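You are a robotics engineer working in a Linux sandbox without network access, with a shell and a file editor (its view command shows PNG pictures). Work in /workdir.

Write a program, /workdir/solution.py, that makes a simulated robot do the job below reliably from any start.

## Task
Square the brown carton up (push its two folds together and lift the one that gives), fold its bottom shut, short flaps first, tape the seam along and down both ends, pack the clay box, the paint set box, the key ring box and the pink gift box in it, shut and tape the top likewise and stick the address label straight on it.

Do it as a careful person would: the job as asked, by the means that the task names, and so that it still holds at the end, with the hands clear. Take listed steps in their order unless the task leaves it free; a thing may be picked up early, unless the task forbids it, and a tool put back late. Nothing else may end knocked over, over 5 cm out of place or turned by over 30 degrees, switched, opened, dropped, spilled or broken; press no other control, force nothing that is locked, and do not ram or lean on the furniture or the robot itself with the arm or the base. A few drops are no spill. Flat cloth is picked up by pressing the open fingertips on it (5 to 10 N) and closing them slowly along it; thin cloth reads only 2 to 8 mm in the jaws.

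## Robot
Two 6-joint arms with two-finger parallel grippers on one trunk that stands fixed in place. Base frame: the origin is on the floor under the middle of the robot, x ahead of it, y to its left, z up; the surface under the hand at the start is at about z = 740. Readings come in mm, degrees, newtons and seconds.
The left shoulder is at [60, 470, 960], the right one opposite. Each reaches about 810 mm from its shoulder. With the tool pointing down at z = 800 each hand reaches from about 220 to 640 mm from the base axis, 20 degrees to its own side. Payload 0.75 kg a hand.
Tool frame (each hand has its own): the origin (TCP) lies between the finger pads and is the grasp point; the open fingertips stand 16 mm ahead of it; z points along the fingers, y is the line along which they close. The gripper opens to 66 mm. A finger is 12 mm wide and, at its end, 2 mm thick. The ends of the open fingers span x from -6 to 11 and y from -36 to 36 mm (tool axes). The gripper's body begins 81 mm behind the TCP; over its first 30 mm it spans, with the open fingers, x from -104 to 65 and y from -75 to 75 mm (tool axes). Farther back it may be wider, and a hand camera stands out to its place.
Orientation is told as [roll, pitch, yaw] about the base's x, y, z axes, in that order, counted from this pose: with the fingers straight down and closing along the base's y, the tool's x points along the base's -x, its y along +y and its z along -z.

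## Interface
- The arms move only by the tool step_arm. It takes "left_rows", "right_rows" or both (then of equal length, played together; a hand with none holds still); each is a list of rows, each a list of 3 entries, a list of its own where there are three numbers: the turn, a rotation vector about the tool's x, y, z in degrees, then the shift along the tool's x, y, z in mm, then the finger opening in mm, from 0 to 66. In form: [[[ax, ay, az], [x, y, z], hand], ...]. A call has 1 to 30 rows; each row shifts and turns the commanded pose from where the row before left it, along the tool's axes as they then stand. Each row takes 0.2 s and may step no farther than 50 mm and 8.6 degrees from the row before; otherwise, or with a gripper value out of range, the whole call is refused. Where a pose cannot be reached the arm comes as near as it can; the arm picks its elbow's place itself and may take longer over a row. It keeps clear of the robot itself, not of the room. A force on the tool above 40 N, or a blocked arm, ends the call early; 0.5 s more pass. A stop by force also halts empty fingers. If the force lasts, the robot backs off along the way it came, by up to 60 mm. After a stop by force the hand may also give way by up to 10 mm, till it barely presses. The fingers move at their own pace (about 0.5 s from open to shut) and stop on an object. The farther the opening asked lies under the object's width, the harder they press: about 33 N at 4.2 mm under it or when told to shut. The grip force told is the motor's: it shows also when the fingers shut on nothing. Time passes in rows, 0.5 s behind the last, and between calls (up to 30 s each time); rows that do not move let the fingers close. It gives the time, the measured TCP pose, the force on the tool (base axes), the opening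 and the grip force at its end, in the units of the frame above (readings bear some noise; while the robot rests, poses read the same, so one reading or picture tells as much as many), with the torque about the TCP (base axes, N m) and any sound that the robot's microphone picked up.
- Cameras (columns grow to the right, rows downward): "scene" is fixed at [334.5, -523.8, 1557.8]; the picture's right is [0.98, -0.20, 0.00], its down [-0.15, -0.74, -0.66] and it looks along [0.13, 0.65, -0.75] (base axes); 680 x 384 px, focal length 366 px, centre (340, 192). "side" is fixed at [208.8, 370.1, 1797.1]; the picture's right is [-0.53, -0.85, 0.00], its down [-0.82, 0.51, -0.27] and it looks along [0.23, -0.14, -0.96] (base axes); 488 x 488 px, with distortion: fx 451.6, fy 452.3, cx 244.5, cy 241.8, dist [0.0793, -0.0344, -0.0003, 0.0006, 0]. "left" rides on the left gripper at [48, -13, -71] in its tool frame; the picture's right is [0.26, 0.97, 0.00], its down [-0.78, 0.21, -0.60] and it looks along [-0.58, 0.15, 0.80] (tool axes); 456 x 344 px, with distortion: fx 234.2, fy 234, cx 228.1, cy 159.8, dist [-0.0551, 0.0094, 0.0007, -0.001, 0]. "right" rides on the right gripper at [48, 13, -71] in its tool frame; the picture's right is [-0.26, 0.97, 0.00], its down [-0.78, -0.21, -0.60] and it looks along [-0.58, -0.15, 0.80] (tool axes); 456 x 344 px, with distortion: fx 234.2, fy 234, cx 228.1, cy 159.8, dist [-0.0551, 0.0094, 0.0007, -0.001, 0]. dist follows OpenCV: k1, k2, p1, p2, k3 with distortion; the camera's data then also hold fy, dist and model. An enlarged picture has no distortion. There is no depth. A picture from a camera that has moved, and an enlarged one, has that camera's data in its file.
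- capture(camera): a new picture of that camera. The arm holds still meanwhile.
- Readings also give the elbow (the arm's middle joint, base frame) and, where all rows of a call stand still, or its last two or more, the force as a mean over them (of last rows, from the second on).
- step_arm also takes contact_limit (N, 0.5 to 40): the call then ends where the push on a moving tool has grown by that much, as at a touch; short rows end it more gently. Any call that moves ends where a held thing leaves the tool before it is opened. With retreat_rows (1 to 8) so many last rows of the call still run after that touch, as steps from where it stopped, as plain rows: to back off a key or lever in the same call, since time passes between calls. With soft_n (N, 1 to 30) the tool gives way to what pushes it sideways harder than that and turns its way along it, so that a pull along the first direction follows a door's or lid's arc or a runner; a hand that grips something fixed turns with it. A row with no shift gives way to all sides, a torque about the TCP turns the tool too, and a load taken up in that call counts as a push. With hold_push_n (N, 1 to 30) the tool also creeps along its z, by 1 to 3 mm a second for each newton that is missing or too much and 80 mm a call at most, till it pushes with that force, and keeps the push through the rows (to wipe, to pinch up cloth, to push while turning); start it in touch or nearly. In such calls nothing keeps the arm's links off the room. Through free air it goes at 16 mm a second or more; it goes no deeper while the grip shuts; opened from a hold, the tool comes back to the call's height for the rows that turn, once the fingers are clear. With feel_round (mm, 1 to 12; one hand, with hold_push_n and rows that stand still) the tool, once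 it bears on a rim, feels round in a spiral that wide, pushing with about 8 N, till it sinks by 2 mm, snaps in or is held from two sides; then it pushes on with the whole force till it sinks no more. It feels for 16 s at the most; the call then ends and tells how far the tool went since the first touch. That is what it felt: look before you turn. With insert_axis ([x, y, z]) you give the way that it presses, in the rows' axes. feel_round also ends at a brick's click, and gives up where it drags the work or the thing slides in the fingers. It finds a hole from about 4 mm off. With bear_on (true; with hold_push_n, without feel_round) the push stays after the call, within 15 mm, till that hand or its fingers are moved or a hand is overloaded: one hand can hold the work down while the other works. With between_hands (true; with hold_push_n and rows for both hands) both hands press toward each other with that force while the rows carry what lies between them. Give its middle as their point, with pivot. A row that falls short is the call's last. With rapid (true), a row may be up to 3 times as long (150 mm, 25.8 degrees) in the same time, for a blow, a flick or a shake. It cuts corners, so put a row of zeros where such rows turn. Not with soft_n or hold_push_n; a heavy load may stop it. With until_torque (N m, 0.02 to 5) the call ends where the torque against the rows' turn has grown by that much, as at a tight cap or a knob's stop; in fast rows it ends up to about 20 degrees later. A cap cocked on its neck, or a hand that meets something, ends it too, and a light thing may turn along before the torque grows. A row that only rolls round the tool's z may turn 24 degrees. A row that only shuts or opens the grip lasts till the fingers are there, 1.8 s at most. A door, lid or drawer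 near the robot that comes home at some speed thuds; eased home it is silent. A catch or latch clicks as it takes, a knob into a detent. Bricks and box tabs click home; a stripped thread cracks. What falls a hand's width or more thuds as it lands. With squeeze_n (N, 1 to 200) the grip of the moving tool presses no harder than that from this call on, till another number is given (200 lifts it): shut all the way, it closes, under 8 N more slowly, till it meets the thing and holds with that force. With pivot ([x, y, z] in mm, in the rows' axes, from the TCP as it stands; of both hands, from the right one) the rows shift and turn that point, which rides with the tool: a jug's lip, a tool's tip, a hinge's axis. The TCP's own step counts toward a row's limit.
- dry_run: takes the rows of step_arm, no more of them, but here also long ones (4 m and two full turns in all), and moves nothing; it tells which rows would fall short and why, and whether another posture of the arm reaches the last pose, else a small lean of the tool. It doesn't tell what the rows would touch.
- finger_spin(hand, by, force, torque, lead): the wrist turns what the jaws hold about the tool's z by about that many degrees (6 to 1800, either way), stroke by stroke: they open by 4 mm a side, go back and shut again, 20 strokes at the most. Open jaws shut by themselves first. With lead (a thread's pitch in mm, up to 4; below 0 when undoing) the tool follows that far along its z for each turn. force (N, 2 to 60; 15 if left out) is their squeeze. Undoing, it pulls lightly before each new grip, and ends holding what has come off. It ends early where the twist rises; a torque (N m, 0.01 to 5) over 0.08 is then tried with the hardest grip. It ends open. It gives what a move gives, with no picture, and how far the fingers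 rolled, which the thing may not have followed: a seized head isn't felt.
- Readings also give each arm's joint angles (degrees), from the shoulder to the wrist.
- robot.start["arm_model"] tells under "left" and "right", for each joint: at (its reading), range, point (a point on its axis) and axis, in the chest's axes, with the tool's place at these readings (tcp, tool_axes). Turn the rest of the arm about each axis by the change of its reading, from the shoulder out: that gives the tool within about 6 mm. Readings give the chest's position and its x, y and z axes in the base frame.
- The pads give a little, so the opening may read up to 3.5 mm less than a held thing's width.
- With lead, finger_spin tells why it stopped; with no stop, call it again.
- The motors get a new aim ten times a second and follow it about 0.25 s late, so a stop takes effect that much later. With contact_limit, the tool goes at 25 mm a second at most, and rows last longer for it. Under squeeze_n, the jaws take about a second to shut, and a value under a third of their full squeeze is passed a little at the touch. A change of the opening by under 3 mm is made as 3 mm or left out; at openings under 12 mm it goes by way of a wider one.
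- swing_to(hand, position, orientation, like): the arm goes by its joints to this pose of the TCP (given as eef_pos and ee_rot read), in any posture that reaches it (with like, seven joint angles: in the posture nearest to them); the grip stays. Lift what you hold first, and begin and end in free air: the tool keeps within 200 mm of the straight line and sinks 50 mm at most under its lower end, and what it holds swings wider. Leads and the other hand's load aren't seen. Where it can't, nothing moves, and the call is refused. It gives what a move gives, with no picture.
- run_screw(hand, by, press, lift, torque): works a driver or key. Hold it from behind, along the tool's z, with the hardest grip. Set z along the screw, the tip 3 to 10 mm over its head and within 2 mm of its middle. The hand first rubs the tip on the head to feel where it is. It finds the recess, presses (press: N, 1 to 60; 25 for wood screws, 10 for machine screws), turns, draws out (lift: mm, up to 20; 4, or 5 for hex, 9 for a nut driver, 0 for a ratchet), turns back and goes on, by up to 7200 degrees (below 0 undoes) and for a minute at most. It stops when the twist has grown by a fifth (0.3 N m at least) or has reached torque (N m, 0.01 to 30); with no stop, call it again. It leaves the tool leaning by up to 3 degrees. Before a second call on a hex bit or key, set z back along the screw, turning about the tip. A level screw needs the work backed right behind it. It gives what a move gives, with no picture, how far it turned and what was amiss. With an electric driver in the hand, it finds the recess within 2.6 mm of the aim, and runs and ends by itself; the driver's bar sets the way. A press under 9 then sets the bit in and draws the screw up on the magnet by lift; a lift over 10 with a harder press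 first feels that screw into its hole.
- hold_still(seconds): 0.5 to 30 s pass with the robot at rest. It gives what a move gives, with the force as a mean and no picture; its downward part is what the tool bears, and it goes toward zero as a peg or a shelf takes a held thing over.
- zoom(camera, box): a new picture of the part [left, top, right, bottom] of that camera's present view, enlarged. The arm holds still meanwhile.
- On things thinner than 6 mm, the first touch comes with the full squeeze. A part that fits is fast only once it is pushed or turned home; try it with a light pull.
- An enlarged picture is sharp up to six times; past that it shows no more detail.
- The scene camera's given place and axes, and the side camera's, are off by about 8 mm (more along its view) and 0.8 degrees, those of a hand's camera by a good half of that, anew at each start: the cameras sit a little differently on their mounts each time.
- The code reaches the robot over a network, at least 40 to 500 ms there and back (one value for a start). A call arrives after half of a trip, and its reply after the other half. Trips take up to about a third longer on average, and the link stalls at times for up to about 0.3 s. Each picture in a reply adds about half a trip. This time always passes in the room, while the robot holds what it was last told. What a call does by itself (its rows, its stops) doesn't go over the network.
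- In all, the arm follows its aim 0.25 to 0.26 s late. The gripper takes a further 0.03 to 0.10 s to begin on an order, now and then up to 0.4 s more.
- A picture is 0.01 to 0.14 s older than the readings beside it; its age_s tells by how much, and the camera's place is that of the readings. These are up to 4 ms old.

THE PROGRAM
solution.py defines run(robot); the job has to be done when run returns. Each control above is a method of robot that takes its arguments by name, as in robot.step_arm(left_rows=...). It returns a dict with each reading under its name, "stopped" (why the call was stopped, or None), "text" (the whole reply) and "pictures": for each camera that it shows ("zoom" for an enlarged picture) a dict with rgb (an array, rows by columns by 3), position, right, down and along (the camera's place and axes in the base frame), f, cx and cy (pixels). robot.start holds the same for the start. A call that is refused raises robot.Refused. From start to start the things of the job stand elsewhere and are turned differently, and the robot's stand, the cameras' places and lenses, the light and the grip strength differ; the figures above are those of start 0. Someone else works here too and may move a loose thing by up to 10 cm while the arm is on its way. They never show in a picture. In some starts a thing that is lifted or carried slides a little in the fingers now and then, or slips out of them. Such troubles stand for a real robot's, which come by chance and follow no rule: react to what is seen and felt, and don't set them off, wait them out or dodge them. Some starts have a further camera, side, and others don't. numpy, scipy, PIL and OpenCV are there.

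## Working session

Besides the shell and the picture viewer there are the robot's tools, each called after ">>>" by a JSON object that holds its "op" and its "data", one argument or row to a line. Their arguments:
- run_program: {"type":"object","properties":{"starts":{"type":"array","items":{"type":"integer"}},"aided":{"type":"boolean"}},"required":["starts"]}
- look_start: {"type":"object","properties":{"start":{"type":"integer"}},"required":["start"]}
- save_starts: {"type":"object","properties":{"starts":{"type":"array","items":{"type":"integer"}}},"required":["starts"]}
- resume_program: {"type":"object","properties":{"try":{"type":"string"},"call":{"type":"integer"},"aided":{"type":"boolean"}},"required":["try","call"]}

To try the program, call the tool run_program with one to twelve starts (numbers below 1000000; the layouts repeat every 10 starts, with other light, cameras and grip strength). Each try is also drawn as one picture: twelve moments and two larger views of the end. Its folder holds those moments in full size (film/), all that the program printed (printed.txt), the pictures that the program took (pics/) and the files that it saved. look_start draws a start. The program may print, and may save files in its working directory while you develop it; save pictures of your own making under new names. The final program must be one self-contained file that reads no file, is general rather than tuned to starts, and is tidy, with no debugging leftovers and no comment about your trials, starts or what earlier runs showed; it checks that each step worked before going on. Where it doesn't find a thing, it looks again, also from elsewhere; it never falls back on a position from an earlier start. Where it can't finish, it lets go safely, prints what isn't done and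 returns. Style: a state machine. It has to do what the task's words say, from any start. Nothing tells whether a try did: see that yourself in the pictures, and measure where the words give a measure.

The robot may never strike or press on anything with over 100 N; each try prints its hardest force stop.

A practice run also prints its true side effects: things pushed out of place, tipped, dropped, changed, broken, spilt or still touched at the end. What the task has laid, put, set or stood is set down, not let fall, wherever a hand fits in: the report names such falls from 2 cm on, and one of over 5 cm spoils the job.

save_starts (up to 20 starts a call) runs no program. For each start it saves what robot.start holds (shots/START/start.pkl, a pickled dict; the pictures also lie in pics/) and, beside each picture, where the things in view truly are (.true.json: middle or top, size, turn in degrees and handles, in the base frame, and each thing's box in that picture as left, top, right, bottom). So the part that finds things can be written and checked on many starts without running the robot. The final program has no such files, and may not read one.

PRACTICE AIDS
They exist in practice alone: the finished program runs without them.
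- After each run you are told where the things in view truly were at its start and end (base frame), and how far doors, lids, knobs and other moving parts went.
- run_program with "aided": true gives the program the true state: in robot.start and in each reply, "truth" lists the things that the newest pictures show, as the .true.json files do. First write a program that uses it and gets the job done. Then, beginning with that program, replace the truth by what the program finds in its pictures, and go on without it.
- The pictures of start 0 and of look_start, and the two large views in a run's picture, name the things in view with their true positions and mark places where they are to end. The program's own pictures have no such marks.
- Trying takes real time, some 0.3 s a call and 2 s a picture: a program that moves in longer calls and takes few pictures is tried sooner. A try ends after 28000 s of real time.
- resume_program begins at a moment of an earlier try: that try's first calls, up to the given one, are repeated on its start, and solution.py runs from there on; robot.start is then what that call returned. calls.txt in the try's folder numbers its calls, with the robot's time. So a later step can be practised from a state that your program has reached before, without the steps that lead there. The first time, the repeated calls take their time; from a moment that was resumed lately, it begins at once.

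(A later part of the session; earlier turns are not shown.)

```bash
cd /workdir; ls; ls dev; wc -l dev/*.py | tail -100
```

```text
dev
pics
runs
shots
solution.py
start0
b.sh
base.py
cal.py
ctl.py
dry.py
fitarm.py
fitsag.py
fitsag2.py
fitsag3.py
fold.py
geo.py
gun.py
kin.py
l.sh
mos.py
plan.py
s1.py
s10.py
s2.py
s3.py
s4.py
s5.py
s6.py
s7.py
s8.py
s9.py
t1.py
t10.py
t11.py
t12.py
t13.py
t14.py
t15.py
t16.py
t17.py
t18.py
t19.py
t2.py
t20.py
t21.py
t22.py
t23.py
t24.py
t25.py
t26.py
t27.py
t28.py
t29.py
t3.py
t30.py
t31.py
t32.py
t33.py
t34.py
t35.py
t36.py
t37.py
t38.py
t39.py
t4.py
t40.py
t41.py
t42.py
t43.py
t44.py
t45.py
t46.py
t47.py
t48.py
t49.py
t5.py
t50.py
t51.py
t52.py
t53.py
t54.py
t55.py
t6.py
t60.py
t61.py
t62.py
t63.py
t64.py
t65.py
t66.py
t67.py
t68.py
t69.py
t7.py
t70.py
t71.py
t72.py
t73.py
t8.py
t9.py
tt.py
vis.py
   112 dev/base.py
    77 dev/cal.py
   159 dev/ctl.py
    18 dev/dry.py
    42 dev/fitarm.py
    13 dev/fitsag.py
    19 dev/fitsag2.py
    20 dev/fitsag3.py
    24 dev/fold.py
    45 dev/geo.py
    45 dev/gun.py
    63 dev/kin.py
    24 dev/mos.py
    72 dev/plan.py
    14 dev/s1.py
    32 dev/s10.py
     3 dev/s2.py
    23 dev/s3.py
    10 dev/s4.py
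    22 dev/s5.py
    12 dev/s6.py
     7 dev/s7.py
    22 dev/s8.py
     6 dev/s9.py
    28 dev/t1.py
    22 dev/t10.py
    11 dev/t11.py
    24 dev/t12.py
    24 dev/t13.py
    13 dev/t14.py
    24 dev/t15.py
    16 dev/t16.py
    18 dev/t17.py
    25 dev/t18.py
    27 dev/t19.py
    28 dev/t2.py
    23 dev/t20.py
    18 dev/t21.py
    26 dev/t22.py
    32 dev/t23.py
    11 dev/t24.py
    15 dev/t25.py
    12 dev/t26.py
    13 dev/t27.py
    27 dev/t28.py
    27 dev/t29.py
     9 dev/t3.py
    23 dev/t30.py
    25 dev/t31.py
    23 dev/t32.py
    25 dev/t33.py
     7 dev/t34.py
    10 dev/t35.py
    16 dev/t36.py
    11 dev/t37.py
    18 dev/t38.py
    16 dev/t39.py
    24 dev/t4.py
    28 dev/t40.py
    13 dev/t41.py
    16 dev/t42.py
    48 dev/t43.py
    17 dev/t44.py
     6 dev/t45.py
    26 dev/t46.py
    11 dev/t47.py
    13 dev/t48.py
    11 dev/t49.py
    32 dev/t5.py
    26 dev/t50.py
    26 dev/t51.py
    18 dev/t52.py
    15 dev/t53.py
    16 dev/t54.py
    32 dev/t55.py
    25 dev/t6.py
    31 dev/t60.py
    18 dev/t61.py
    20 dev/t62.py
    39 dev/t63.py
    28 dev/t64.py
    40 dev/t65.py
    42 dev/t66.py
    20 dev/t67.py
    17 dev/t68.py
    33 dev/t69.py
    30 dev/t7.py
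    35 dev/t70.py
    41 dev/t71.py
    17 dev/t72.py
    13 dev/t73.py
    29 dev/t8.py
    15 dev/t9.py
    22 dev/tt.py
    22 dev/vis.py
  2446 total
```

```bash
cd /workdir/dev; cat t73.py; cat b.sh; cat l.sh
```

```text
def run(robot):
    g = begin(robot, '086', 'look'); a = g.arm['right']
    O, t = A(435, -28, 0), rot(Z, 140)@X; w = np.cross(t, Z); top = 844.6
    def hold(edge, az, slope, al=30, inset=11, off=-8):
        L = rot(Z, az)@rot(Y, slope); z = L@rot(Z, al)@X
        return tip(edge+L@A(inset, off, 0), aim(z, L@Z))
    def look(n, C): g.snap(n, C, 260); g.snap(n, C, 260, 'side'); g.snap(n, cam='right'); g.tr('label'); g.rep(n, 'right'); g.log(a.q)
    E = A(412, -250, 815); p, R = hold(E+Z*4, 0, 27)
    g.move('right', (p-X*30, R, 26)); g.move('right', (p, R), step=5); g.settle('right'); g.grip('right', 0); look('pinch', E+X*40)
    g.move('right', (p+Z*12-X*5,), (p+Z*35-X*12,), step=4); look('peel', E+X*40)
    g.move('right', (p+Z*60-X*30,), (p+Z*110-X*30,), step=6); look('up', E+Z*80)
    g.save('held')
    g.move('right', hold(O+t*57-w*25+Z*(top+110), -40, 22)); look('over', O+Z*920); g.save('over')
#!/bin/bash
cd /workdir/dev; cat kin.py ctl.py geo.py plan.py "$@" > ../solution.py
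#!/bin/bash
d=$(ls -d /workdir/runs/* | sort -V | tail -1); [ -n "$RUN" ] && d=$(ls -d /workdir/runs/${RUN}_*); cat $d/log.txt | cut -c1-${W:-260}
```

>>> {"op": "resume_program", "data": {
  "try": "runs/086_start9",
  "call": 545,
  "aided": true
}}

```text
start 9: the program ran to its end; ended at 874 s after 21 calls; force stops 0; side effects: ca label is still touched; key ring box was let fall 5 cm into its place; picture: runs/087_start9/film.png
truly, at the start (base frame, mm): brown carton middle [430.0, 100.0, 742.0], turned -90.0 degrees; clay box middle [344.0, 476.0, 765.0], turned 67.0 degrees; brown carton inside top [385.0, 100.0, 818.0], turned -90.0 degrees; paint set box middle [415.0, 441.0, 763.0], turned 60.0 degrees; key ring box middle [487.0, 406.0, 761.0], turned 70.0 degrees; pink gift box middle [559.0, 371.0, 767.0], turned 57.0 degrees; address label middle [469.0, -250.0, 815.0], turned -90.0 degrees; brown carton back bottom flap middle [341.0, -50.0, 751.0], turned to 0.0 degrees (shut 90.0, open 0.0); brown carton back wall middle [430.0, -50.0, 751.0], turned to 178.0 degrees (shut 90.0, open 0.0); brown carton front bottom flap middle [341.0, 100.0, 742.0], turned to 0.0 degrees (shut 90.0, open 0.0); brown carton left bottom flap middle [345.0, 135.0, 748.0], turned to 0.0 degrees (shut 90.0, open 0.0); order ware board middle [449.0, 419.0, 744.0], turned 64.0 degrees; brown carton left wall middle [430.0, 135.0, 748.0], turned to 2.0 degrees (shut 90.0, open 0.0); door lever middle [89.0, 671.0, 1021.0], turned to -0.0 degrees (shut 0.0, open 40.0); brown carton back top flap middle [519.0, -50.0, 751.0], turned to 0.0 degrees (shut 90.0, open 0.0); brown carton front top flap middle [519.0, 100.0, 742.0], turned to 0.0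 degrees (shut 90.0, open 0.0)
truly, at the end (base frame, mm): brown carton middle [386.0, -90.0, 792.0], turned 140.0 degrees; paint set box middle [379.0, 484.0, 763.0], turned 66.0 degrees; address label middle [412.0, -41.0, 925.0], turned -131.0 degrees; brown carton front top flap middle [411.0, -61.0, 843.0], turned to 90.4 degrees (shut 90.0, open 0.0); brown carton right top flap middle [377.0, 20.0, 832.0], turned to 100.0 degrees (shut 90.0, open 0.0); brown carton back top flap middle [455.0, 3.0, 843.0], turned to 90.6 degrees (shut 90.0, open 0.0); brown carton right wall middle [347.0, 43.0, 792.0], turned to 87.5 degrees (shut 90.0, open 0.0); brown carton left top flap middle [489.0, -78.0, 833.0], turned to 100.0 degrees (shut 90.0, open 0.0); brown carton back wall middle [480.0, 32.0, 792.0], turned to 92.5 degrees (shut 90.0, open 0.0); brown carton right bottom flap middle [377.0, 19.0, 745.0], turned to 89.7 degrees (shut 90.0, open 0.0); brown carton left wall middle [519.0, -100.0, 792.0], turned to 87.5 degrees (shut 90.0, open 0.0); order ware board middle [449.0, 419.0, 744.0], turned 64.0 degrees; label feeder middle [495.0, -250.0, 777.0], turned -90.0 degrees; carton leaflet middle [755.0, 350.0, 873.0], turned -90.0 degrees
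truly, parts that move: brown carton back bottom flap turns from 90 (shut) to 0 (open) degrees: 0 at the start, 0 to 0 on the way, 0 at the end; brown carton back wall turns from 90 (shut) to 0 (open) degrees: 178 at the start, 92.5 to 178 on the way, 92.5 at the end; brown carton front bottom flap turns from 90 (shut) to 0 (open) degrees: 0 at the start, 0 to 90 on the way, 90 at the end; brown carton left bottom flap turns from 90 (shut) to 0 (open) degrees: 0 at the start, 0 to 0 on the way, 0 at the end; brown carton left wall turns from 90 (shut) to 0 (open) degrees: 2 at the start, 2 to 87.5 on the way, 87.5 at the end; door lever turns from 0 (shut) to 40 (open) degrees: -0 at the start, -0 to -0 on the way, -0 at the end; brown carton back top flap turns from 90 (shut) to 0 (open) degrees: 0 at the start, 0 to 90.6 on the way, 90.6 at the end; brown carton front top flap turns from 90 (shut) to 0 (open) degrees: 0 at the start, 0 to 90.4 on the way, 90.4 at the end
CKPT held 562
CKPT over 566
```

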